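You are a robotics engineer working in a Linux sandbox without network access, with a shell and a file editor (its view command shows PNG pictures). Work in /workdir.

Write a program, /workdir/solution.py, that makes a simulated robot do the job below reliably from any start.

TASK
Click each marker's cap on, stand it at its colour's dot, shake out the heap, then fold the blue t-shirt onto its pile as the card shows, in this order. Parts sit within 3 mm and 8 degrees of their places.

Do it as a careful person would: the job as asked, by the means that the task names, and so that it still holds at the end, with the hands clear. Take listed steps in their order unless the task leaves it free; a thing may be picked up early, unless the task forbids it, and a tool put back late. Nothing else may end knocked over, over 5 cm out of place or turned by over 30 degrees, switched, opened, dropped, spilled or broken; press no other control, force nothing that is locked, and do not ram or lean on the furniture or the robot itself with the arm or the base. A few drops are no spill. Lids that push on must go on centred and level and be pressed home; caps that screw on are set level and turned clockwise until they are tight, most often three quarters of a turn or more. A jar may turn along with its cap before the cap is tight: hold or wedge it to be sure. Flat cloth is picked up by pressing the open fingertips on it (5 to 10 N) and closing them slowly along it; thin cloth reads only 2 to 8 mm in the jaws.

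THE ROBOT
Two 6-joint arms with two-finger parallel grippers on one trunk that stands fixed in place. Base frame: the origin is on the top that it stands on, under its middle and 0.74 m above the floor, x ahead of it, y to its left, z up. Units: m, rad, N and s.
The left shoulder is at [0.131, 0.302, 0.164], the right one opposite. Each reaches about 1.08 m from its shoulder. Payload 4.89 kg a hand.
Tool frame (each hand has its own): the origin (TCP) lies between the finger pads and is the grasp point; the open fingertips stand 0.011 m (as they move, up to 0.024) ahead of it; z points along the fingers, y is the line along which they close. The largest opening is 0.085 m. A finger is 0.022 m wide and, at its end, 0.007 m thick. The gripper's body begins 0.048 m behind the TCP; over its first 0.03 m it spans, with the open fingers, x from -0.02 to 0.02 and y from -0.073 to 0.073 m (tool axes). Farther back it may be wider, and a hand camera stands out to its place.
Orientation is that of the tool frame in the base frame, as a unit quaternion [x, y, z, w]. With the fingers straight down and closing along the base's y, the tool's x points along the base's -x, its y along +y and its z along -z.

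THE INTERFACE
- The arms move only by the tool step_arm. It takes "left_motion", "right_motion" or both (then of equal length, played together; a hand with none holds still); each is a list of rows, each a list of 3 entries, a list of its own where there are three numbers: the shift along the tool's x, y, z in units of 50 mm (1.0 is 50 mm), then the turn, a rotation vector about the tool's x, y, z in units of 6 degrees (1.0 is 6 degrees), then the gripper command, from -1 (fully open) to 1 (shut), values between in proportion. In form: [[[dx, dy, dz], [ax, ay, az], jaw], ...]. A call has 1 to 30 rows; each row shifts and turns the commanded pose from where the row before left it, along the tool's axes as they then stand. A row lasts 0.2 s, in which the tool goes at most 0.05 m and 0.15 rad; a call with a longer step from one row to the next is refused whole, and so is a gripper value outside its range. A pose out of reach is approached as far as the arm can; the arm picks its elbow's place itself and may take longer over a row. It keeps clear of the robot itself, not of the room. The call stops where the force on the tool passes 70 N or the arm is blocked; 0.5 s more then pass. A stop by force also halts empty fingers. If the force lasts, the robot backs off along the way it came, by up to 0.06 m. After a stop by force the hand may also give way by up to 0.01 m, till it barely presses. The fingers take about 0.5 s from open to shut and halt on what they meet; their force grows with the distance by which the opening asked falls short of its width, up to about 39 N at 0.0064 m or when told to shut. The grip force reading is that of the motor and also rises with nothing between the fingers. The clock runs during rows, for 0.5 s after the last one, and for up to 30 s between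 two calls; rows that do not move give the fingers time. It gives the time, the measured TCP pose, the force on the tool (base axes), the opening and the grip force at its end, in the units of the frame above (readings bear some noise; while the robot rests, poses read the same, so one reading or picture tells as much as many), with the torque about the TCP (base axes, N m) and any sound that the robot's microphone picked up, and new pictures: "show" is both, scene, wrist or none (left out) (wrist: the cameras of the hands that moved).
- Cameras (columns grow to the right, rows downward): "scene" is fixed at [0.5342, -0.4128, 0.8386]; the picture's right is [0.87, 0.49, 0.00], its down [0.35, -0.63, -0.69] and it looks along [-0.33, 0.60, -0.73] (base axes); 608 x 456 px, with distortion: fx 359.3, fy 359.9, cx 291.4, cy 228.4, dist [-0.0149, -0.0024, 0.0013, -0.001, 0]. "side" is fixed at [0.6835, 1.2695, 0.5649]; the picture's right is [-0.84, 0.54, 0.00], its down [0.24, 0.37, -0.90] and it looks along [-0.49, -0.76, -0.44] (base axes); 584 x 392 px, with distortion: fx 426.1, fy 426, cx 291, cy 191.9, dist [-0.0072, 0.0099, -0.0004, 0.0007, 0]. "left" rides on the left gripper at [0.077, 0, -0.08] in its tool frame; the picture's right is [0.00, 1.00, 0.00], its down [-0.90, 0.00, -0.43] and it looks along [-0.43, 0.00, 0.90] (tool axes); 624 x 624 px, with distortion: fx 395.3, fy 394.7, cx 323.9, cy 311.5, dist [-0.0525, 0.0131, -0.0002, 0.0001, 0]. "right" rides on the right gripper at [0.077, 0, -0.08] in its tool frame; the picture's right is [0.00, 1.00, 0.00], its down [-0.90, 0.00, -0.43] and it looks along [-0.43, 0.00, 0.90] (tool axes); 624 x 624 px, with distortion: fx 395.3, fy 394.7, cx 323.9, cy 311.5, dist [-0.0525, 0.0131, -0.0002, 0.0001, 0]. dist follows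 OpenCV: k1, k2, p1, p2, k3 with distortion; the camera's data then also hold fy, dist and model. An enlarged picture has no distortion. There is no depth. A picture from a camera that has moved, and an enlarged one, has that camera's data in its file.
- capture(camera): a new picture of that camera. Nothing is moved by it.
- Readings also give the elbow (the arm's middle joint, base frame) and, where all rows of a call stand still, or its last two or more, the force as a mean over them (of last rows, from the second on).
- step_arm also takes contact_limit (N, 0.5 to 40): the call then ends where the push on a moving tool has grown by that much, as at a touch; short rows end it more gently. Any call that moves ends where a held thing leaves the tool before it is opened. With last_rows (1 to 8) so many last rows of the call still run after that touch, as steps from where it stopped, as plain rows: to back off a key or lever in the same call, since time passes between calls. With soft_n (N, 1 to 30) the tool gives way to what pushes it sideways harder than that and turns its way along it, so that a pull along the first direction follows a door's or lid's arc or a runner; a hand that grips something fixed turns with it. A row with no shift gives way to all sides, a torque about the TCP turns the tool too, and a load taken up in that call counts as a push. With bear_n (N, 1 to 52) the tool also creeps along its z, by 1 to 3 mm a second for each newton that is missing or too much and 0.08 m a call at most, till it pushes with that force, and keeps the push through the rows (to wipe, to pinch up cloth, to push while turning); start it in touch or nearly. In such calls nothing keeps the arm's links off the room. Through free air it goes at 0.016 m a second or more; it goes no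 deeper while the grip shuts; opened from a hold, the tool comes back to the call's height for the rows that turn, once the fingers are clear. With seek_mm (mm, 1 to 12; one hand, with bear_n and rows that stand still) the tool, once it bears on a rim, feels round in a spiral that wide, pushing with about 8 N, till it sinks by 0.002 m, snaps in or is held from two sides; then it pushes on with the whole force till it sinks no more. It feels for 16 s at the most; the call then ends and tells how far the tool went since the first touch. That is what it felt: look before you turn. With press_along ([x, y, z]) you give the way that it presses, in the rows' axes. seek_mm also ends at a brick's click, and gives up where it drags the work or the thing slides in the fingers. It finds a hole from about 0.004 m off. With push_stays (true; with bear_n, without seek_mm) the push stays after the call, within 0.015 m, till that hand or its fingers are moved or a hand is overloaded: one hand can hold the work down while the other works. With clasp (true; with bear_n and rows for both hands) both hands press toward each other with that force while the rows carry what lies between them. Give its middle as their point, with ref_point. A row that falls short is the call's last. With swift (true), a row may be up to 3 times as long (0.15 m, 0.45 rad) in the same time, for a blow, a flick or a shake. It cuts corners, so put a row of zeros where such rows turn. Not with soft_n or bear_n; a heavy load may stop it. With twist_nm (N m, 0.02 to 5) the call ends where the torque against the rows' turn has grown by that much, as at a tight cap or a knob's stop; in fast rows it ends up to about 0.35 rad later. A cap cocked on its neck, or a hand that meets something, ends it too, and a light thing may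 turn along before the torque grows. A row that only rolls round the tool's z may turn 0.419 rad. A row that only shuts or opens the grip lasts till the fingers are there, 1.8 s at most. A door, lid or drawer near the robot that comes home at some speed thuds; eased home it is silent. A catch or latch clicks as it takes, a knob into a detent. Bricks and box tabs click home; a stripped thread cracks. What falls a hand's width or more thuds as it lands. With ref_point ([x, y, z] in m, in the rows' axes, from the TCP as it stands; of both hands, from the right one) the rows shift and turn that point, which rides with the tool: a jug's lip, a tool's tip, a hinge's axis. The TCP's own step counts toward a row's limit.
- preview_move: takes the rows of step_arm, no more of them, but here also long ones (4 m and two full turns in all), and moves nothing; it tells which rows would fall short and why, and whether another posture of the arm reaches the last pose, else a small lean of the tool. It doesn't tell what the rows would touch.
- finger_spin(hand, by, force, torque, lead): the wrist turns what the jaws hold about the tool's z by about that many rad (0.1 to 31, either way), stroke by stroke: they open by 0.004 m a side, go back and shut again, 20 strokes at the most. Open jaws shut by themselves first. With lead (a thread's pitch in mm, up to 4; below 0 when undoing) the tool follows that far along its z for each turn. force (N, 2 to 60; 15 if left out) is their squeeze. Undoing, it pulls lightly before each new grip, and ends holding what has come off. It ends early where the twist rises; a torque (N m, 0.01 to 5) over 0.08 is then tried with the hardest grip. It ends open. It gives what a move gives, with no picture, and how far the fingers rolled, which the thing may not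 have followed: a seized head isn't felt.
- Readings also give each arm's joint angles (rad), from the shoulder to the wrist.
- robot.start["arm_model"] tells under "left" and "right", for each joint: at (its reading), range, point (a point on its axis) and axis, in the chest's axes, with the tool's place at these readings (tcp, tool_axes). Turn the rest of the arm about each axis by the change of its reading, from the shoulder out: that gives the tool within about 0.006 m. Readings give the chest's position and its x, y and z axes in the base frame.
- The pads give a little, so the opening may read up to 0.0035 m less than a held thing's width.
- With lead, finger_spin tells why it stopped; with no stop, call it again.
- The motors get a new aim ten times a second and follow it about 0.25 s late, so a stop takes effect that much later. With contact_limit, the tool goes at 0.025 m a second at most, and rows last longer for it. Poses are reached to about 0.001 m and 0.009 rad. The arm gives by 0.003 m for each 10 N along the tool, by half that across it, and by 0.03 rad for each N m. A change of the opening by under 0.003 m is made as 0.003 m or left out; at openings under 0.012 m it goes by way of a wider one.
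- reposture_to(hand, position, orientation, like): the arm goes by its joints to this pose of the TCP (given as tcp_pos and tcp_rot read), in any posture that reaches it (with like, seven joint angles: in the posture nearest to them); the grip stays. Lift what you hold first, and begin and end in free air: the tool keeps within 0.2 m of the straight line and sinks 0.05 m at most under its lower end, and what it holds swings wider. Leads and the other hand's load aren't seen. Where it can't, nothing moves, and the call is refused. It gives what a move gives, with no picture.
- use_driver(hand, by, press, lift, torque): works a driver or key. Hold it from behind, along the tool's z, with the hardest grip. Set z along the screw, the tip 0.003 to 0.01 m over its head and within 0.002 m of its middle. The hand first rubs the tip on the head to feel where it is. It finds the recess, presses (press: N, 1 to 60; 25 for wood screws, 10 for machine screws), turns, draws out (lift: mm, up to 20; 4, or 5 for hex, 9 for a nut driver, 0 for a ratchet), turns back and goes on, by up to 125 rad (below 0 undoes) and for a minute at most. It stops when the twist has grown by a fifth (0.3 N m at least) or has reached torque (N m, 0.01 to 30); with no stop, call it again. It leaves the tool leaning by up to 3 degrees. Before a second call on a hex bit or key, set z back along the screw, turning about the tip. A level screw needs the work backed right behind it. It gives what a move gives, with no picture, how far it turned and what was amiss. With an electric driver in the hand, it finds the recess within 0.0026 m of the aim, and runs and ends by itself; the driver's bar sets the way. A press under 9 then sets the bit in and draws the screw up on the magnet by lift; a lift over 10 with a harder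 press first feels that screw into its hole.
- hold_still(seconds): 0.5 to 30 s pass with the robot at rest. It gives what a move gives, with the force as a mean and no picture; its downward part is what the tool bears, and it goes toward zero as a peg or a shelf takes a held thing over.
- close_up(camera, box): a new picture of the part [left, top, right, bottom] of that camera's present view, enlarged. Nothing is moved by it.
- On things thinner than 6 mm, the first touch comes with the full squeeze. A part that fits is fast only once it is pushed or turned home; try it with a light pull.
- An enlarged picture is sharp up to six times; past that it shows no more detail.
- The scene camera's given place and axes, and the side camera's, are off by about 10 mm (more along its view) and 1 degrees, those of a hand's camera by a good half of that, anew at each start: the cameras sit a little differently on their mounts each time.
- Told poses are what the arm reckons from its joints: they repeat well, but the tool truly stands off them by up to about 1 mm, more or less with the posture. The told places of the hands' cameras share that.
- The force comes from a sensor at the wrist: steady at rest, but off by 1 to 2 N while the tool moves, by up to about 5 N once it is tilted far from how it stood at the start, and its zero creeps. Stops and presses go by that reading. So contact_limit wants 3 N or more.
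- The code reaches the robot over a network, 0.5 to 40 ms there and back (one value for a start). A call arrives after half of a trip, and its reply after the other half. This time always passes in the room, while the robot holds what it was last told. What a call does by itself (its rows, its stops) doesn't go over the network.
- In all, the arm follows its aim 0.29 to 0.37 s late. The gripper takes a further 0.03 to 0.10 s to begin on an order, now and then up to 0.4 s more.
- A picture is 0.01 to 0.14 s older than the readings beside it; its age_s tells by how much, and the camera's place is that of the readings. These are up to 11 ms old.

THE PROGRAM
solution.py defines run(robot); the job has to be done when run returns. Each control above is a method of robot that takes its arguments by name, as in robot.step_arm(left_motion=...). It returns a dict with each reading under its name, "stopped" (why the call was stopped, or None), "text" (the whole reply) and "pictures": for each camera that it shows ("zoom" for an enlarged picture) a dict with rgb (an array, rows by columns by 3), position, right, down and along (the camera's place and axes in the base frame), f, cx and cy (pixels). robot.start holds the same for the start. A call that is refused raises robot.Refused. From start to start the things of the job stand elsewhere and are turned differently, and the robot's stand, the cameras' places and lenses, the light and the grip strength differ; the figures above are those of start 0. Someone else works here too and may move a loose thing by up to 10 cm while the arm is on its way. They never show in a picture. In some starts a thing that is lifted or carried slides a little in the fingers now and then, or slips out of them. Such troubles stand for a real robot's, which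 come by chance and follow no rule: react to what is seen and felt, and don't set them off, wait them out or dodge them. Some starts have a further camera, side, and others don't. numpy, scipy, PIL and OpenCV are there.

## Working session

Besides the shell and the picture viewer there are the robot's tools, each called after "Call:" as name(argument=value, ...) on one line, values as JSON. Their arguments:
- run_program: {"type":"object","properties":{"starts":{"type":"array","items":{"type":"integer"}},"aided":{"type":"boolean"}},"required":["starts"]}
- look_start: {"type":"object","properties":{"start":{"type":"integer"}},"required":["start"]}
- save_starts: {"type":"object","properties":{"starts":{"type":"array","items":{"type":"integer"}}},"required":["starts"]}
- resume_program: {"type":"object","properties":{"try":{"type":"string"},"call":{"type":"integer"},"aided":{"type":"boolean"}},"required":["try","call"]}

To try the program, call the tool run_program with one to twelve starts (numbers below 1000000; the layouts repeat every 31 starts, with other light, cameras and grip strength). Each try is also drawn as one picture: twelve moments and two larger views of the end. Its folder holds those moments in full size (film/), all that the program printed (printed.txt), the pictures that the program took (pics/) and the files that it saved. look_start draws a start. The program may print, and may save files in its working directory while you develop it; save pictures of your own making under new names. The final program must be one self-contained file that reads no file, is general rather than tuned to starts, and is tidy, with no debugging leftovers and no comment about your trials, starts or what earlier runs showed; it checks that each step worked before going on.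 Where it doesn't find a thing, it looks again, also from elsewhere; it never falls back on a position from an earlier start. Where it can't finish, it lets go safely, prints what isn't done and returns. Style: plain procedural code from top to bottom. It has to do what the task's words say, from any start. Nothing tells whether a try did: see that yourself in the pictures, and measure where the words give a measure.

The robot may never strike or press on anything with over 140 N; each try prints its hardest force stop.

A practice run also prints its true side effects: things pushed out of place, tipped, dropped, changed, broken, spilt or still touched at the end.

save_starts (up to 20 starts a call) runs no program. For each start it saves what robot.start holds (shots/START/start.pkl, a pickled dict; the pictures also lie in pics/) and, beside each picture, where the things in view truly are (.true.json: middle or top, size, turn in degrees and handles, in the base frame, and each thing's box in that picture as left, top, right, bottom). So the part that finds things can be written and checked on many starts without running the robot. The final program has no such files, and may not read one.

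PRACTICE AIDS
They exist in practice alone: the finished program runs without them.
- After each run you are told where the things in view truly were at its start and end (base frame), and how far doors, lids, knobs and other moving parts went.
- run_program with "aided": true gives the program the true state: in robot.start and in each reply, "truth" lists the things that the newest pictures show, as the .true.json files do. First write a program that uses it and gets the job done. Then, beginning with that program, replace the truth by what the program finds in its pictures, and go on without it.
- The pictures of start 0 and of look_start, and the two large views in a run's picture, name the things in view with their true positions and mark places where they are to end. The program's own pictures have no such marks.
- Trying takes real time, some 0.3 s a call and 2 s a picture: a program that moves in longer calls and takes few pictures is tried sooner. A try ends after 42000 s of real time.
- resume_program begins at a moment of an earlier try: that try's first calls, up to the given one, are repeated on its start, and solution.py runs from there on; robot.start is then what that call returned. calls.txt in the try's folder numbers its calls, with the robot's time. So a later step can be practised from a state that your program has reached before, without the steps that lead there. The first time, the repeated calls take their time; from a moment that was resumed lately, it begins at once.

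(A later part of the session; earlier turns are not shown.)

```bash
cd /workdir && ls src && wc -l src/*.py && cat src/shirt.py
```

```text
b1.py
b2.py
base.py
c1.py
cam.py
cloth.py
cloth_v1.py
cloth_v2.py
cloth_v3.py
cloth_v4.py
cloth_v5.py
cloth_v6.py
cloth_v7.py
dbg.py
e1.py
e2.py
e3.py
e4.py
e5.py
e6.py
e7.py
e8.py
e9.py
f1.py
f2.py
f3.py
fold.py
fold_v1.py
g1.py
g2.py
g3.py
g4.py
g5.py
g6.py
g7.py
h1.py
kin.py
kin_old.py
kin_v1.py
kin_v2.py
m1.py
main.py
markers.py
markers_v1.py
markers_v2.py
rods.py
rods_v1.py
rods_v2.py
see.py
see_v1.py
shirt.py
shirt_v1.py
shirt_v2.py
shirt_v3.py
shirt_v4.py
x1.py
x2.py
x3.py
x4.py
x5.py
y1.py
y2.py
y3.py
z1.py
z2.py
z3.py
    17 src/b1.py
    30 src/b2.py
   155 src/base.py
    64 src/c1.py
   110 src/cam.py
   166 src/cloth.py
   149 src/cloth_v1.py
   123 src/cloth_v2.py
   146 src/cloth_v3.py
   148 src/cloth_v4.py
   156 src/cloth_v5.py
   156 src/cloth_v6.py
   166 src/cloth_v7.py
   182 src/dbg.py
    33 src/e1.py
    24 src/e2.py
    51 src/e3.py
    37 src/e4.py
    31 src/e5.py
    45 src/e6.py
    89 src/e7.py
    51 src/e8.py
    64 src/e9.py
    71 src/f1.py
    34 src/f2.py
    34 src/f3.py
   151 src/fold.py
   159 src/fold_v1.py
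    88 src/g1.py
    91 src/g2.py
    55 src/g3.py
    14 src/g4.py
    52 src/g5.py
    84 src/g6.py
    65 src/g7.py
   117 src/h1.py
   182 src/kin.py
    67 src/kin_old.py
   125 src/kin_v1.py
   166 src/kin_v2.py
    13 src/m1.py
    35 src/main.py
   484 src/markers.py
   296 src/markers_v1.py
   460 src/markers_v2.py
   102 src/rods.py
    96 src/rods_v1.py
    96 src/rods_v2.py
   139 src/see.py
   138 src/see_v1.py
   405 src/shirt.py
   284 src/shirt_v1.py
   302 src/shirt_v2.py
   328 src/shirt_v3.py
   396 src/shirt_v4.py
    20 src/x1.py
    18 src/x2.py
    52 src/x3.py
    48 src/x4.py
   134 src/x5.py
    17 src/y1.py
    17 src/y2.py
    39 src/y3.py
    92 src/z1.py
    52 src/z2.py
    35 src/z3.py
  7846 total


HALF_WIDTH, NECK, GRIP_LINE = 0.101, 0.476, 0.412
PILE, PILE_HALF = vec(0.35, 0.081, 0.05), np.array([0.122, 0.1075])


def inspect(z=0.003):
    """The shirt on the table, seen by both hands' cameras; None if it isn't there."""
    approach({"left": lookout("left", vec(0.31, 0.53, 0) + S["shift"], 0.62, (270, 300, 240, 330), rest()), "right": (*rest(), OPEN)})
    views = [glance("left")]
    approach({"left": ASIDE, "right": lookout("right", vec(0.31, 0.38, 0) + S["shift"], 0.48, (100, 120, 80, 140), ASIDE)})
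    views.append(glance("right"))
    keep(S.get("tag", "table"), views)  #D
    return cloth_map(views, z)


def pile_view(z, distance, heading, tilt):
    middle = at(PILE + S["shift"] + S["pile moved"], z)
    approach({"left": ASIDE, "right": lookout("right", middle, distance, heading + np.array([0, 20, -20, 40]), ASIDE, (tilt, tilt + 10, tilt + 25))})
    return glance("right", False)


def inspect_pile(z):
    """The pile, and what lies on it, from straight above."""
    views = [pile_view(PILE[2], 0.40, 120, 15)]
    keep("pile" if z > 0.05 else "bare", views)  #D
    m = cloth_map(views, z, (-np.inf, boxes()[0, 1, 1] + 0.03))
    if m is None:
        raise Stuck("the pile isn't found")
    return m


def find_pile():
    """The pile's middle, the way in which its collars point and where its print lies."""
    m = inspect_pile(0.047)
    (x, y), _, angle = cv2.minAreaRect((m["points"] * 1000).astype(np.float32))
    S["pile"], S["print"] = vec(x / 1000, y / 1000, (135 + (angle + 45) % 90) * DEG), find_print(m)
    S["pile moved"] = at(S["pile"] - PILE - S["shift"], 0)
    print("pile", S["pile moved"], S["pile"][2] / DEG, _, in_shirt(S["pile"], S["print"]))  #D


def pile_top():
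    """A grid of points on the top of the pile, in rows from its folds to its collars."""
    views = [pile_view(0.06, 0.33, heading, tilt) for heading, tilt in [(105, 25), (135, 8), (180, 25)]]
    keep("stereo", views)  #D
    grid = on_shirt(S["pile"], *np.mgrid[-0.10:0.10:0.001, -0.08:0.08:0.001])
    return grid + relief(views, grid)[..., None] * Z


def ways(lie):
    """The directions up the shirt and to its right."""
    return flat(lie[2]), flat(lie[2] - math.pi / 2)


def on_table(spot):
    return np.minimum(spot, at(S["table"][1] - 0.012, 0))


def edge_at(m, point, way, depth=0.007):
    """The spot so deep inside the shirt's outline on a line through the point, on the side to which the way leads."""
    points = at(point, 0) + np.arange(-0.06, 0.06, 0.001)[:, None] * way
    inside = np.flatnonzero(read(m, "outside", points) < 0)
    return points[inside.max(initial=0)] - depth * way


def corner_at(m, point, way, within):
    """The point of the shirt near this one that lies farthest along a way."""
    near = m["points"][np.linalg.norm(m["points"] - point[:2], axis=1) < within]
    if not len(near):
        raise Stuck("the shirt's corner isn't where it should be")
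    return at(near[(near @ way[:2]).argmax()], 0)


def end_hold(m, end):
    """A spot just inside this end of the shirt, and the way out from it."""
    out = unit(end - at(m["points"][np.linalg.norm(m["points"] - end[:2], axis=1) < 0.035].mean(0), 0) + 1e-4 * X)
    return on_table(end - 0.008 * out), out


def hem_hold(m, lie, side):
    up, out = ways(lie)[0], side * ways(lie)[1]
    return on_table(edge_at(m, corner_at(m, on_shirt(lie, 0, 0.17 * side), out - up, 0.1) + 0.016 * up, out))


def cuff_hold(m, lie, side, u):
    """A spot on the cuff, so far up the shirt, and the way out from it."""
    out = on_shirt((0, 0, lie[2]), -0.575, 0.818 * side)
    return on_table(edge_at(m, on_shirt(lie, u, side * (0.21 + 0.7 * (u - 0.268))), out)), out


def sleeve_hold(m, lie, side):
    """A spot on the sleeve's upper edge, from which the opposite hem corner hangs lowest, and the way out from it."""
    out = on_shirt((0, 0, lie[2]), 0.84, 0.54 * side)
    return on_table(edge_at(m, on_shirt(lie, 0.385, 0.2 * side), out, 0.01)), out


def clear_of_shoulder(spots):
    """The shift along the table that brings these spots out from under the left shoulder."""
    return max(0.0, *(0.3 - spot[0] for spot in spots)) * X + 0.05 * Z


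def hanging_length():
    """How far the shirt hangs down from the left hand."""
    top = tip_of("left")
    approach({"right": lookout("right", at(top, 0.3), 0.5, (90, 75, 105), None, (80, 70, 60))})
    v = glance("right")
    keep("hang", [v])  #D
    heights, across = np.arange(top[2] - 0.15, 0.03, -0.004), unit(np.cross(top - v["place"], Z))
    grid = at(top, 0) + heights[:, None, None] * Z + np.arange(-0.16, 0.16, 0.004)[:, None] * across
    labels, count = ndimage.label(ndimage.binary_opening(is_blue(warp(v, grid)) & (warp(v, grid, v["hidden"]) == 0), iterations=2))
    if not count:
        raise Stuck("the shirt doesn't hang from the hand")
    return top[2] - heights[(labels == 1 + np.bincount(labels.ravel())[1:].argmax()).any(1)].min()


def over_the_edge(span, z):
    edge, y = S["table"][1, 0], max(0.24, 0.26 + S["shift"][1])
    return {"right": vec(edge + 0.04, y, z), "left": vec(edge + 0.02, y + span, z)}


def shake_out(spot, out):
    """Shakes the shirt from this spot, takes its lowest corner with the right hand, shakes it between both and draws it onto the table."""
    edge, dy = S["table"][1, 0], max(S["shift"][1], 0)
    tail, way = vec(edge - 0.125, 0.30 + dy, 0), flat(110 * DEG)
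    free = spot + (clear_of_shoulder([spot]) if spot[1] < 0.65 else 0.05 * Z)
    approach({"right": (*rest(), OPEN)})
    follow(pinch({"left": [spot, free, at(free, 0.3), at((free + tail) / 2 + 0.07 * X, 0.6), at(tail + 0.07 * way, 0.66)]}, {"left": out}, 0.03))
    S["lifted"] = True
    shake(["left"], 0.10, 3)
    length = hanging_length()
    drawn = min(0.40, length - 0.05)
    follow(plan({"left": [at(tail, length + 0.02), at(tail + 0.10 * way, length - 0.06), at(tail + drawn * way, length + 0.07 - drawn)]}))
    approach({"right": lookout("right", tail + 0.08 * way, 0.35, (90, 110, 70))})
    views = [glance("right")]
    keep("tail", views)  #D
    m = cloth_map(views, 0.005)
    if m is None:
        raise Stuck("the shirt's lower end isn't seen")
    spot, out = end_hold(m, corner_at(m, vec(1.35, tail[1], 0), -way, 1))
    span = 0.075 + 0.69 * np.linalg.norm((tip_of("left") - spot)[:2]) + 0.9 * tip_of("left")[2]
    slack = over_the_edge(span - 0.04, 0.37)
    pinch({"right": [spot, at(spot, 0.22), slack["right"]]}, {"right": out})
    follow(plan({h: [at(tip_of(h), max(0.22, tip_of(h)[2] + 0.05)), slack[h]] for h in HANDS}))
    if follow(plan({h: [p] for h, p in over_the_edge(span, 0.37).items()}), step=0.004, contact_limit=3)["stopped"]:
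        span = np.linalg.norm(tip_of("left") - tip_of("right")) - 0.015
        follow(plan({h: [p] for h, p in over_the_edge(span, 0.37).items()}))
    print("length", length, "span", span, force("left"), force("right"))  #D
    shake(HANDS, 0.09, 2)
    end = vec(edge - 0.18 + 0.27 * dy, 0.29 + 0.8 * dy, 0)
    rights = [over_the_edge(span, 0.14)["right"], at(end + 0.10 * X, 0.07), at(end, 0.012)]
    follow(plan({"right": rights, "left": [r + span * flat(angle * DEG) for r, angle in zip(rights, (93, 113, 134 + 45 * dy))]}))
    release(0.03, HANDS)


def best_lie():
    """Where the spread shirt fits best between the board, the left arm's foot and the table's edges."""
    edge = outline([1, -1])[0]

    def space(lie):
        points = on_shirt(lie, *edge.T)
        (x, y), near = S["table"][1] - points[:, :2].max(0), points[:, 1].min() - boxes()[0, 1, 1]
        foot = np.hypot(points[:, 0] - ARM_BASE[0], points[:, 1] + ARM_BASE[1]).min() - 0.075
        return min(foot, (x + 0.035) / 2, (y + 0.07) / 3, near - 0.005, 0.015) - 0.01 * lie[1]

    return max((vec(S["table"][1, 0] - 0.008 - 0.17 * math.sin(angle * DEG), y, angle * DEG) for angle in range(92, 108, 2) for y in np.arange(0.24, 0.42, 0.01)), key=space)


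def spread(m, lie, side):
    """Lifts the shirt by the hem corner and the sleeve of this side, shakes it and draws it flat over the table's front edge.
    Taken by its outer side, the shirt is turned over."""
    goal = best_lie()
    up, out = ways(goal)
    (cuff, off_cuff), hem = cuff_hold(m, lie, side, 0.345), hem_hold(m, lie, side)
    front, end, armpit = over_the_edge(0, 0.37)["right"] + V["side"] * Y, on_shirt(goal, 0.014, -0.16), on_shirt(lie, *HALF_SHIRT[2] * [1, side])
    span, angle, lead = min(np.linalg.norm(hem - armpit) + np.linalg.norm(cuff - armpit), 0.373), goal[2] / DEG, V["lead"]
    free = {h: spot + clear_of_shoulder([(hem + cuff) / 2]) for h, spot in [("right", hem), ("left", cuff)]}
    tracks = {h: [spot, free[h], at(free[h] + 0.03 * X, 0.22)] for h, spot in [("right", hem), ("left", cuff)]}
    for point, along, slope, down in [(front, 93, 90, 0), (at(front, 0.14), 95, 90, 0), (at(end + 0.33 * out + V["side"] * Y, 0.10), angle, 60, 0),
                                      (at(end + 0.2 * out + 0.6 * V["side"] * Y, 0.06), angle, 25, 0), (at(end + 0.06 * out, 0.035), angle, 8, 0.55), (at(end, 0.007), angle, 0, 1)]:
        ahead = (lead + (0.09 - lead) * down) * (math.sin(slope * DEG) * Z - math.cos(slope * DEG) * out)
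        tracks["right"].append(np.r_[point, along - lie[2] / DEG])
        tracks["left"].append(np.r_[point + (span - 0.012 * down) * unit(0.35 * flat(along * DEG) + ahead), along - lie[2] / DEG + 35 * (side + down)])
    tracks = {h: stroked(track, -0.03 * out) for h, track in tracks.items()}
    print("variant", V["lead"], V["side"], span)  #D
    legs = pinch(tracks, {"right": side * ways(lie)[1], "left": off_cuff})
    follow(legs[:3])
    shake(HANDS, 0.09, 2)
    lay(legs[3:], 0.048)


def smooth(m, lie):
    """Draws hem corners and shoulders that lie short of their places outward, which takes the pleats out."""
    up, right = ways(lie)
    for side in (1, -1):
        hem, seam, shoulder = np.maximum(read(m, "outside", on_shirt(lie, [0, 0.03, 0.455], np.array([0.14, 0.17, 0.115]) * side)), 0)
        shifts = {"right": seam * side * right - hem * up, "left": 1.1 * shoulder * up}
        ends = {"right": on_table(on_shirt(lie, 0.022, 0.01 + 0.128 * side)), "left": on_table(on_shirt(lie, 0.425, 0.115 * side))}
        if max(hem, seam, shoulder) > 0.008:
            slide({h: (ends[h] - shifts[h], shifts[h], side * right) for h in HANDS})


def find_heap():
    """A spot by which to lift the shirt from the shelf beside the table, and the way out from it."""
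    looks = [(vec(x, 0.95, -0.04) + S["shift"], heading) for x, heading in [(0.02, 200), (0.2, 160), (-0.1, 240)]]
    for _ in range(5):
        target, heading = looks.pop(0)
        approach({"left": lookout("left", target, 0.38, (heading, heading + 30, heading - 30), rest()), "right": (*rest(), OPEN)})
        views = [glance("left")]
        keep("heap", views)  #D
        m = cloth_map(views, -0.03, (S["table"][1, 1], np.inf))
        if m and np.linalg.norm(m["points"].mean(0) - target[:2]) < 0.06:
            out = flat(S["dice"].uniform(188, 197) * DEG)
            return at(edge_at(m, at(m["points"].mean(0), 0) + 0.09 * out, out, 0.008), -0.04), out
        looks.insert(0 if m else len(looks), (at(m["points"].mean(0), -0.04) if m else target, heading))
    raise Stuck("the shirt isn't found")


def any_hold(m):
    """A spot by which to lift the shirt, and the way out from it: an end that lies on the table, else its top on the pile, else the heap's edge."""
    points = m["points"] if m else np.zeros((0, 2))
    clear = np.linalg.norm(points - ARM_BASE[:2] * [1, -1], axis=1) > 0.24
    free = points[clear & (points[:, 1] > boxes()[0, 1, 1] + 0.035) & (points < S["table"][1] - 0.01).all(1)]
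    if len(free) * CELL ** 2 > 0.003:
        return end_hold(m, at(free[(free @ flat(S["dice"].normal(295, 25) * DEG)[:2]).argmax()], 0))
    if S.get("lifted"):
        top = pile_top().reshape(-1, 3)
        if np.percentile(top[:, 2], 85) > PILE[2] + 0.008:
            return at(S["dice"].choice(top[top[:, 2] > PILE[2] + 0.008]), PILE[2] + 0.005), Y
    return find_heap()


def fold_side(m, lie, side):
    """Folds this side of the shirt, with its sleeve, onto the back; the inner side comes first. Gives the new map and lie."""
    up, out = ways(lie)[0], side * ways(lie)[1]
    (cuff, off_cuff), tracks = cuff_hold(m, lie, side, 0.33), {}
    for hand, spot, turn, pull, stroke in [("right", hem_hold(m, lie, side), 0, -0.004, -out), ("left", cuff, 70 * side, 0.008, off_cuff - 2 * (off_cuff @ out) * out)]:
        flap = side * in_shirt(lie, spot)[1] - HALF_WIDTH
        arc = [np.r_[spot - across * flap * out + pull * up + (0.007 * across + high * flap) * Z, turn * across / 2] for across, high in [(1, 0.85), (2, 0)]]
        tracks[hand] = [spot] + stroked(arc, 0.03 * stroke)
    legs = pinch(tracks, {"right": out, "left": off_cuff})
    if not attempt(lay, legs, 0.025):
        release(0.03, HANDS)
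    S["tag"] = "one" if side < 0 else "strip"  #D
    m = inspect(0.005)
    if m is None:
        raise Stuck("the shirt isn't on the table")
    lie, misses = refine(m, lie, np.clip(outline([1, -1])[0], [-1, -HALF_WIDTH], [1, HALF_WIDTH if side > 0 else 1]))
    print("check", side, lie, f"{agreement(misses, 0.008):.2f} {agreement(misses, 0.015):.2f} {np.nanmin(misses):.3f} {np.nanmax(misses):.3f}")  #D
    if agreement(misses, 0.015) < 0.8 or np.nanmin(misses) < -0.02:
        raise Stuck("a side's fold isn't straight")
    return m, lie


def look_at_collar(lie):
    """Where the middle of the strip is at the level of its neck, as seen by the hands that hold up its hem."""
    views = sorted((glance(h, False) for h in HANDS), key=lambda v: abs(in_shirt(lie, v["place"])[1]))
    keep("dragged", views)  #D
    m = cloth_map(views, 0.005, (boxes()[0, 1, 1] + 0.005, np.inf))
    seen, miss = find_collar(m, lie) if m else (lie, 1)
    print("collar", in_shirt(lie, on_shirt(seen, NECK, 0)), seen[2] / DEG, miss, TRUTH[0] and in_shirt(lie, TRUTH[0]["neck"]))  #D
    if miss > 0.004:
        raise Stuck("the collar isn't seen")
    lie = np.r_[on_shirt((*on_shirt(seen, NECK, 0)[:2], lie[2]), -NECK, 0)[:2], lie[2]]
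    sides = [in_shirt(lie, edge_at(m, on_shirt(lie, 0.425, s * HALF_WIDTH), s * ways(lie)[1], 0))[1] for s in (-1, 1)]
    print("sides", sides)  #D
    return on_shirt(lie, NECK, np.mean(sides) * (abs(np.ptp(sides) / 2 - HALF_WIDTH) < 0.012))


def fold_hem(m, lie):
    """Draws the strip by its hem corners till its upper half lies across the pile, where both hands reach it, and folds the hem up to the collar.
    It halts on the way to look at the collar against the table. Gives the shirt's lie."""
    (up, out), pile, sides = ways(lie), S["pile"], {"right": -1, "left": 1}
    closing = {h: unit(s * out - up) for h, s in sides.items()}
    spots = {h: corner_at(m, on_shirt(lie, 0, s * HALF_WIDTH), closing[h], 0.06) - 0.012 * closing[h] for h, s in sides.items()}
    skew, across = (spots["left"] - spots["right"]) @ up / 2, {h: in_shirt(lie, spot)[1] for h, spot in spots.items()}

    def lie_at(neck, angle):
        return np.r_[(neck - NECK * flat(angle))[:2], angle]

    def tracks(now, turned, steps):
        return {h: [np.r_[on_shirt(now, u + s * skew * math.cos(2 * yaw * DEG), across[h], z), turned - s * (yaw - steps[0][2])] for u, z, yaw in steps]
                for h, s in sides.items()}

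    halt, top = lie_at(on_shirt(pile, 0, 0.235), pile[2] - 88 * DEG), [(0.14, 0.205, 18), (0.27, 0.235, 45)]
    first = tracks(halt, (halt[2] - lie[2]) / DEG, [(0.35, 0.115, 0), (0.035, 0.12, 0), *top, (0.27, 0.075, 90), (0.27, 0.15, 90), (0.27, 0.075, 90)])
    follow(pinch({h: [spot, at(spot - 0.02 * up, 0.07)] + first[h] for h, spot in spots.items()}, closing, 0.03, 4)[:5], 0.035)
    neck, hem = look_at_collar(halt), on_shirt(halt, 0.035, 0)
    way, reach = unit(neck - hem), np.linalg.norm(neck - hem) + 0.013
    drawn = lie_at(neck - way * (in_shirt(pile, neck)[1] - 0.073) / (way @ ways(pile)[1]), math.atan2(way[1], way[0]))
    if abs(in_shirt(pile, on_shirt(drawn, NECK, 0))[0]) > 0.035:
        raise Stuck("the shirt would miss the pile")
    back = tracks(halt, 0, [*top[::-1], (0.035, 0.12, 0)])
    over = tracks(drawn, (drawn[2] - halt[2]) / DEG, [top[1], *top, (0.37, 0.15, 80), (GRIP_LINE + 0.015, 0.075, 90)])
    farther = np.r_[on_shirt(drawn, NECK - reach, 0) - hem, 0]
    lay(plan({h: stroked(back[h][1:] + [back[h][-1] + farther] + over[h][1:], 0.016 * (ways(drawn)[0] + s * ways(drawn)[1])) for h, s in sides.items()}), 0.03)
    inspect_pile(0.062)  #D
    print("neck off", TRUTH[0] and np.array(in_shirt(drawn, TRUTH[0]["neck"])) - [NECK, 0], drawn[2] / DEG, reach, skew, across)  #D
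    return drawn


def turn_onto_pile(lie):
    """Lifts the folded shirt by hem and shoulders together, turns it and lays it face up on the pile, its collar over the others."""
    up, pile, tracks = ways(lie)[0], S["pile"], {}
    turn, end = (pile[2] - math.pi - lie[2]) / DEG, 0.066
    for hand, w in (("left", 0.078), ("right", -0.078)):
        spot = on_shirt(lie, GRIP_LINE + 0.039, -w, PILE[2] + 0.002)
        turning = np.r_[on_shirt(pile, -0.07, -0.05, 0.30) + w * flat(lie[2] + (90 + turn / 2) * DEG), turn / 2]
        laying = [np.r_[on_shirt(pile, u, w, PILE[2] + z), turn] for u, z in [(-0.133, 0.24), (-0.133, 0.188), (-0.075, 0.16), (0.005, 0.098), (end, 0.021)]]
        tracks[hand] = [spot, at(spot - 0.11 * up, 0.17), at(spot - 0.16 * up, 0.29), turning] + stroked(laying, 0.068 * ways(pile)[0] - 0.008 * Z)
    FILM.update(HANDS)  #D
    legs = pinch(tracks, {h: up for h in HANDS}, 0.078, 8)
    follow(legs[:4], 0.035)
    truth("hang")  #D
    lay(legs[4:], 0.025)
    FILM.clear()  #D


def pat_down(spot):
    """Presses a bulge on the pile flat."""
    hover, down = plan({"right": [spot + 0.05 * Z, at(spot, PILE[2] + 0.006)]}, {"right": ways(S["pile"])[0]})
    approach({"right": (*hover[0]["right"], 0.025)})
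    press(down[-1], 0.025, 8)
    release(0.025, ["right"])


def check_pile(bulge):
    """Pats bulges down, and makes sure that the shirt covers the pile squarely and smoothly, with its print and collar on top."""
    inspect_pile(0.062)  #D
    for pats in (2, 1, 0):
        top = pile_top()
        heights, level = top[..., 2], np.median(top[..., 2])
        print("heights", level, heights.max(), np.unravel_index(heights.argmax(), heights.shape), "low", np.percentile(heights[:-25], 3), "collar", heights[-20:, 50:-50].mean())  #D
        if heights.max() - level < 0.014 or not pats:
            break
        pat_down(top[heights == heights.max()][0])
    m = inspect_pile(0.062)
    shown, beyond = find_print(m), (np.abs(in_shirt(S["pile"], m["points"])).max(1) - PILE_HALF).max()
    u, w = in_shirt(S["pile"], m["points"])  #D
    print("on pile", np.array([u.min(), u.max(), w.min(), w.max()]), shown is not None and shown - S["print"])  #D
    oblique()  #D
    if shown is None or np.abs(shown - S["print"]).max() > 0.028 or heights[-20:, 50:-50].mean() > level:
        raise Stuck("the shirt's front and collar don't show as they should")
    if beyond > 0.018 or np.percentile(heights[:-25], 3) < PILE[2] or heights.max() - level > bulge:
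        raise Stuck("the shirt doesn't lie neatly on the pile")


def put_shirt_down():
    """Drapes a shirt that is still in hand on the free part of the table."""
    hand, *others = [h for h in HANDS if S["jaw"][h] == 1 and opening(h) > LAYER / 2 and tip_of(h)[2] > 0.02] or [None]
    release(0.03, [h for h in HANDS if h != hand])
    if hand:
        middle = vec(S["table"][1, 0] - 0.15, 0.34 + max(S["shift"][1], 0), 0)
        attempt(approach, {"right": (*rest(), OPEN)} if hand == "left" else {"left": ASIDE})
        end = middle + (0.3 if hand == "left" else 0.03) * flat(105 * DEG)
        follow(plan({hand: [at(tip_of(hand), max(tip_of(hand)[2], 0.3)), at(middle, 0.58), at((middle + end) / 2, 0.25), at(end, 0.06)]}))


def next_step(m, done):
    """What the shirt needs next, from how it lies and from the steps that were done last, and what that step has to know."""
    if m:
        edge, out = outline([1, -1])
        lie, misses = match(m, edge, out)
        lying = ~np.isnan(misses) & (on_shirt(lie, *edge.T)[:, :2] < S["table"][1] + 0.015).all(1)
        flatness = (np.abs(misses[lying]) < 0.01).sum() / max(lying.sum(), 100) * (find_print(m) is None and abs(lie[2] / DEG - 100) < 15)
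        since = len(list(itertools.takewhile((smooth, fold).__contains__, done[::-1])))
        print("open", lie, best_lie(), f"{flatness:.2f} print {9.0 * (find_print(m) is not None)}", *[f"| {s} {l[2] / DEG:.0f} {agreement(e, 0.008):.2f}" for s in (1, -1) for l, e in [match(m, *side_piece(s))]])  #D
        if since < 3 and flatness > 0.87 - 0.02 * since:
            return fold, m, lie
        if since < 2 and flatness > 0.4 and misses[lying].max() < 0.07:
            return smooth, m, lie
        for side in (1, -1) * (list(itertools.takewhile(shake_out.__ne__, done[::-1])).count(spread) < 5):
            lie, misses = match(m, *side_piece(side))
            if agreement(misses, 0.008) > 0.675 - 0.075 * side and abs(lie[2] / DEG - 100) < 35:
                return spread, m, lie, side
    return shake_out, *any_hold(m)


def fold(m, lie):
    for side in (-1, 1):
        m, lie = fold_side(m, lie, side)
    find_pile()
    turn_onto_pile(fold_hem(m, lie))
    check_pile(0.03)


def fold_shirt():
    find_pile()
    done, began = [], S["last"]["time"]
    for look in range(80):
        try:
            step, *facts = next_step(look and inspect(), done)
            done.append(step)
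            S["tag"] = {shake_out: "diag", spread: "flat", smooth: "flatter", fold: "x"}[step]  #D
            step(*facts)
            if step is fold:
                return
        except Stuck as e:
            import traceback  #D
            print("STUCK", e, [f.name for f in traceback.extract_tb(e.__traceback__)])  #D
            S["tag"] = "stuck"  #D
            attempt(put_shirt_down)
            attempt(release, 0.04, HANDS)
        if S["last"]["time"] > began + 280:
            break
    raise Stuck("the shirt isn't folded")
```

```bash
cd /workdir && cat src/cloth.py && cat src/main.py && cat dev.sh && cat src/b1.py src/b2.py
```

```text
FILM = set()  #D
LAYER = 0.0008
LEANS = np.array([(heading, tilt) for heading in range(0, 360, 20) for tilt in (-30, -15, 0, 15, 30, 45, 58)], float)


def fingers_at(point, R, width=0.0):
    """The tool's place at which the lowest edge of the fingertips is at the point."""
    return np.array(point, float) - R[..., 2] * tip_ahead(width) + R[..., 0] * 0.011 * np.clip(R[..., 2:, 0] / 0.25, -1, 1)


def tip_of(hand):
    p, R = pose(hand)
    return p - fingers_at(np.zeros(3), R, opening(hand))


def lean_of(hand):
    R = pose(hand)[1]
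    return np.array([math.atan2(-R[0, 1], R[1, 1]) / DEG + 180, math.asin(R[2, 0]) / DEG])


def options(hand, point, leans, sway):
    """The poses with these leans that bring the fingertips to the point and leave the arm room."""
    R = sway @ Rot.from_euler("ZY", leans * [1, -1], degrees=True).as_matrix() @ tool()
    p = fingers_at(point, R)
    roll, margin, spheres = arm(hand, p, R)
    table = {"p": p, "R": R, "roll": roll, "spheres": spheres, "free": gaps(margin, spheres), "lean": leans}
    return {key: column[table["free"] > 0.003] for key, column in table.items()}


def cramp(gap):
    return (np.maximum(0.03 - gap, 0) / 0.012) ** 4


def plan(given, closing=None, slant=0.0, spacing=0.09):
    """Legs of tool poses that take each hand's fingertips along its track, with room for both arms. A track's points are (x, y, z)
    or (x, y, z, degrees by which the hand has turned). The hands go on from where they are; or, given the ways in which their fingers
    should close at the second point, they begin at the first."""
    tracks = {h: np.array([np.r_[point, 0][:4] for point in [tip_of(h)] * (closing is None) + list(t)]) for h, t in given.items()}
    lengths = np.max([np.linalg.norm(np.diff(t, axis=0) * [1, 1, 1, 0.002], axis=1) for t in tracks.values()], axis=0)
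    marks = np.r_[0, np.cumsum(np.maximum(np.ceil(lengths / spacing), 1))].astype(int)
    points = {h: np.transpose([np.interp(np.arange(marks[-1] + 1), marks, column) for column in t.T]) for h, t in tracks.items()}
    stages, total = [], 0
    for k in range(marks[-1] + 1):
        stage, cost = {}, {}
        for hand in HANDS:
            if hand not in tracks or (k == 0 and closing is None):
                p, R = pose(hand)
                roll, _, spheres = arm(hand, p[None], R[None])
                stage[hand] = {"p": p[None], "R": R[None], "roll": roll, "spheres": spheres, "free": np.ones(1), "lean": lean_of(hand)[None], "turned": 0}
            else:
                first = lean_of(hand)[0] if closing is None else math.atan2(closing[hand][1], closing[hand][0]) / DEG + 90
                sway = spin(np.cross(Z, closing[hand]), slant) if closing and k <= marks[1] else np.eye(3)
                stage[hand] = options(hand, points[hand][k, :3], LEANS + [first + points[hand][k, 3], 0], sway) | {"turned": points[hand][k, 3]}
            if not len(stage[hand]["p"]):
                raise Stuck("an arm can't reach the shirt")
            cost[hand] = cramp(stage[hand]["free"]) + 0.3 * (stage[hand]["lean"][:, 1] / 30) ** 2
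            if hand in tracks and k > 0:
                cost[hand] = cost[hand] + 8 * np.sin((stage[hand]["lean"][:, 0] - first - points[hand][k, 3]) * DEG) ** 2
            if k == marks[1] and hand in (closing or ()):
                cost[hand] = cost[hand] + 2 * (stage[hand]["lean"][:, 1] / 30) ** 2 + 20 * np.cross(stage[hand]["R"][:, :, 1], closing[hand])[:, 2] ** 2
        gap = np.array([apart(spheres, stage["right"]["spheres"]) for spheres in stage["left"]["spheres"]])
        here = cost["left"][:, None] + cost["right"] + cramp(gap) + 1e6 * (gap < 0.003) * (k > 0 or closing is not None)
        for hand in HANDS * (k > 0):
            now, before = stage[hand], stages[-1][hand]
            change = np.abs((now["lean"] - before["lean"][:, None] - [now["turned"] - before["turned"], 0] + 180) % 360 - 180) / [20, 15]
            jump = (change.max(-1) > 1.6) | (np.abs(now["roll"] - before["roll"][:, None]) > 2)
            ways = total[:, None, :] + (2 * (change ** 2).sum(-1) + 1e6 * jump)[:, :, None]
            now["from"], total = ways.argmin(0).T, ways.min(0).T
        total = total + here
        stages.append(stage)
    i, j = np.unravel_index(total.argmin(), total.shape)
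    poses = []
    for stage in stages[::-1]:
        poses.insert(0, {h: (stage[h]["p"][n], stage[h]["R"][n]) for h, n in zip(HANDS, (i, j))})
        if "from" in stage["left"]:
            j = stage["right"]["from"][i, j]
            i = stage["left"]["from"][j, i]
    between = [arm(h, *stacked([q for a, b in zip(poses, poses[1:]) for q in line(a[h], b[h], 3)]))[2] for h in HANDS]
    if spacing > 0.04 and (total.min() >= 1e6 or apart(*between).min() < 0.003):
        return plan(given, closing, slant, 0.03)
    if total.min() >= 1e6:
        raise Stuck("the arms have no room for a move with the shirt")
    S["plan cost"] = total.min()  #D
    return [[{h: stop[h] for h in tracks} for stop in poses[a:b]] for a, b in zip(np.r_[0, marks[:-1] + 1], marks + 1)][closing is None:]


def follow(legs, step=0.048, **kw):
    """Plays planned legs with the shirt in hand."""
    reply = go(*sum(legs, []), step=step, **kw)
    if any(opening(h) < LAYER for h in legs[0][0]):
        raise Stuck("the shirt slipped out of the fingers")
    return reply


def stroked(track, stroke):
    """The track with two more points: to stroke the edge flat once it is let go, and to rise from it."""
    end = np.r_[track[-1], 0][:4]
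    return list(track) + [end + np.r_[stroke, 0], end + np.r_[stroke + 0.07 * Z, 0]]


def lay(legs, step=0.035):
    """Carries the shirt along all but the last two legs, opens the fingers and goes on along those."""
    *carry, stroke, rise = legs
    follow(carry, step)
    film("over", FILM)  #D
    opened = {h: (0.7 * p + 0.3 * stroke[-1][h][0], R, 0.028) for h, (p, R) in carry[-1][-1].items()}
    go(opened | {"rows": 3}, stroke[-1] | {"step": 0.012}, *rise)


def press(poses, width, push):
    """Lowers the open fingertips to these poses and presses them on the cloth."""
    go(*({h: (p + 0.011 / R[2, 2] * R[:, 2] + above * Z, R, width) for h, (p, R) in poses.items()} | {"step": step} for above, step in [(0.016, 0.035), (0, 0.009)]))
    go({h: pose(h) for h in poses} | {"rows": 3}, bear_n=push)


def slide(moves):
    """Presses on the cloth and draws it along the table; each hand has its spot, its shift and the way along which its fingers stand."""
    hover, down, _ = plan({h: [spot + 0.07 * Z, spot, spot + shift] for h, (spot, shift, _) in moves.items()}, {h: way for h, (_, _, way) in moves.items()})
    approach({h: (p, R, 0.02) for h, (p, R) in hover[0].items()})
    press(down[-1], 0.02, 7)
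    go({h: (pose(h)[0] + shift, pose(h)[1]) for h, (_, shift, _) in moves.items()}, step=0.008, bear_n=7)
    say("slide " + " ".join(f"{h[0]}{lean_of(h).round()} {moves[h][1][:2]}" for h in moves))  #D
    release(0.02, moves)


def take(closing, width, layers):
    """Closes the fingertips along the cloth on which they press. A thick edge is pinned by the inner finger
    while the outer one sweeps it up; the hand then leans so that the outer one stays down."""
    film("on", FILM & set(closing))  #D
    widths, thickness = np.r_[np.linspace(width, 0.015, 2 + int(width / 0.0125)), 0, 0], layers * LAYER
    steps, rows = -np.diff(np.maximum(widths, thickness)) * (layers > 4), {}
    for hand, out in closing.items():
        R, S["jaw"][hand] = pose(hand)[1], 1.0
        turn = R.T @ np.cross(Z, out) * thickness * (1 / 0.024 - 1 / width) / (width - thickness) / (6 * DEG)
        rows[hand + "_motion"] = [[(-R.T @ out * step / 2 / 0.05).tolist(), (turn * step).tolist(), jaw_of(w)] for step, w in zip(steps, widths[1:])]
    call("step_arm", **rows, bear_n=10)
    film("took", FILM & set(closing))  #D


def pinch(tracks, closing, width=0.028, layers=2):
    """Pinches so many layers at the cloth's edge, at the first point of each hand's track, and farther in if it gets too few.
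    The fingers close along the given ways out of the cloth. Gives the legs that are planned from there on."""
    hover, down, *legs = plan({h: [t[0] + 0.07 * Z] + t for h, t in tracks.items()}, closing, (layers > 2) * layers * LAYER / max(width, 0.048))
    approach({h: (p, R, width) for h, (p, R) in hover[0].items()})
    for farther in (0, 0.004, 0.009):
        wide = min(width + farther, OPEN)
        if farther:
            release(0.02, closing)
        press({h: (down[-1][h][0] - farther * out, down[-1][h][1]) for h, out in closing.items()}, wide, 10)
        take(closing, wide, layers)
        say("pinch " + " ".join(f"{h[0]}{lean_of(h).round()}" for h in tracks) + f" cost {S['plan cost']:.0f}")  #D
        closing = {h: out for h, out in closing.items() if opening(h) < (0.65 * layers + 0.4) * LAYER}
        if not closing:
            return legs
    raise Stuck("the fingers didn't get hold of the shirt")


def release(width, hands):
    go({h: (*pose(h), width) for h in hands} | {"rows": 3}, {h: (pose(h)[0] + 0.05 * (tip_of(h)[2] < 0.12) * Z, pose(h)[1]) for h in hands} | {"step": 0.026})


def shake(hands, size, n):
    now = {h: pose(h) for h in hands}
    follow([[{h: (p - Z * down, R) for h, (p, R) in now.items()} for down in [size, 0] * n + [0, 0]]], step=0.14, swift=True)


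def put_block_back():
    """Slides the marker block to where it stood at first, and looks whether the markers still stand in it."""
    approach({"left": ASIDE, "right": (*rest(), OPEN)})
    find_block()
    slide_block(np.zeros(3))
    for colour in COLOURS:
        if (colour, "standing") in S["rods"] and not stands(colour):
            del S["rods"][colour, "standing"]


def let_go():
    attempt(put_shirt_down)
    attempt(release, 0.04, HANDS)
    attempt(approach, {"left": ASIDE, "right": (*PARK["right"], OPEN)})


def run(robot):
    begin(robot)
    prepare()  #D
    folded = False
    if attempt(set_up_cameras) or attempt(set_up_cameras):
        attempt(place_markers)
        folded = not loose_markers() and attempt(fold_shirt)
        attempt(put_block_back)
        if folded and loose_markers():
            attempt(place_markers)
            attempt(put_block_back)
    for colour in loose_markers():
        print(f"Not done: the {colour} marker doesn't stand capped at its dot.")
    if not folded:
        print("Not done: the blue t-shirt isn't folded onto its pile.")
    let_go()
    print("RESULT", loose_markers(), folded, S["last"]["time"])  #D
./mk.sh base.py kin.py cam.py dbg.py rods.py markers.py cloth.py see.py shirt.py ${1:-main.py}


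def run(robot):
    global V
    begin(robot)
    V = {"slide": (4, 7)[START % 2], "heap": (188, 197), "bulge": 0.05, "time": 290}
    if START in (1, 6):
        V["heap"] = (60 * START, 60 * START + 1)
    S["dice"] = np.random.default_rng(START)
    def job():
        quick_setup()
        pretend_slid()
        try:
            fold_shirt()
        except Stuck:
            inspect()
    guarded(job)


def run(robot):
    global V
    begin(robot)
    V = {}
    S["dice"] = np.random.default_rng(START)
    def job():
        quick_setup()
        pretend_slid()
        find_pile()
        shake_out(*find_heap())
        S["tag"] = "diag"
        for k in range(5):
            m = inspect()
            next_step(m, [])
            lie = match(m, *side_piece(1))[0]
            if k < 4:
                V["lead"], V["side"] = [(0.075, 0), (0.02, 0), (-0.03, 0), (0, 0.05)][(k + ORDER.index(START)) % 4]
                S["tag"] = "flat"
                if not attempt(spread, m, lie, 1):
                    attempt(put_shirt_down)
                    attempt(release, 0.04, HANDS)
        shake_out(*sleeve_hold(m, match(m, *side_piece(-1))[0], -1))
        S["tag"] = "diag"
        next_step(inspect(), [])
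    guarded(job)


ORDER = [0, 1, 5, 6, 4, 8, 9, 10, 2, 3, 13, 29]
```

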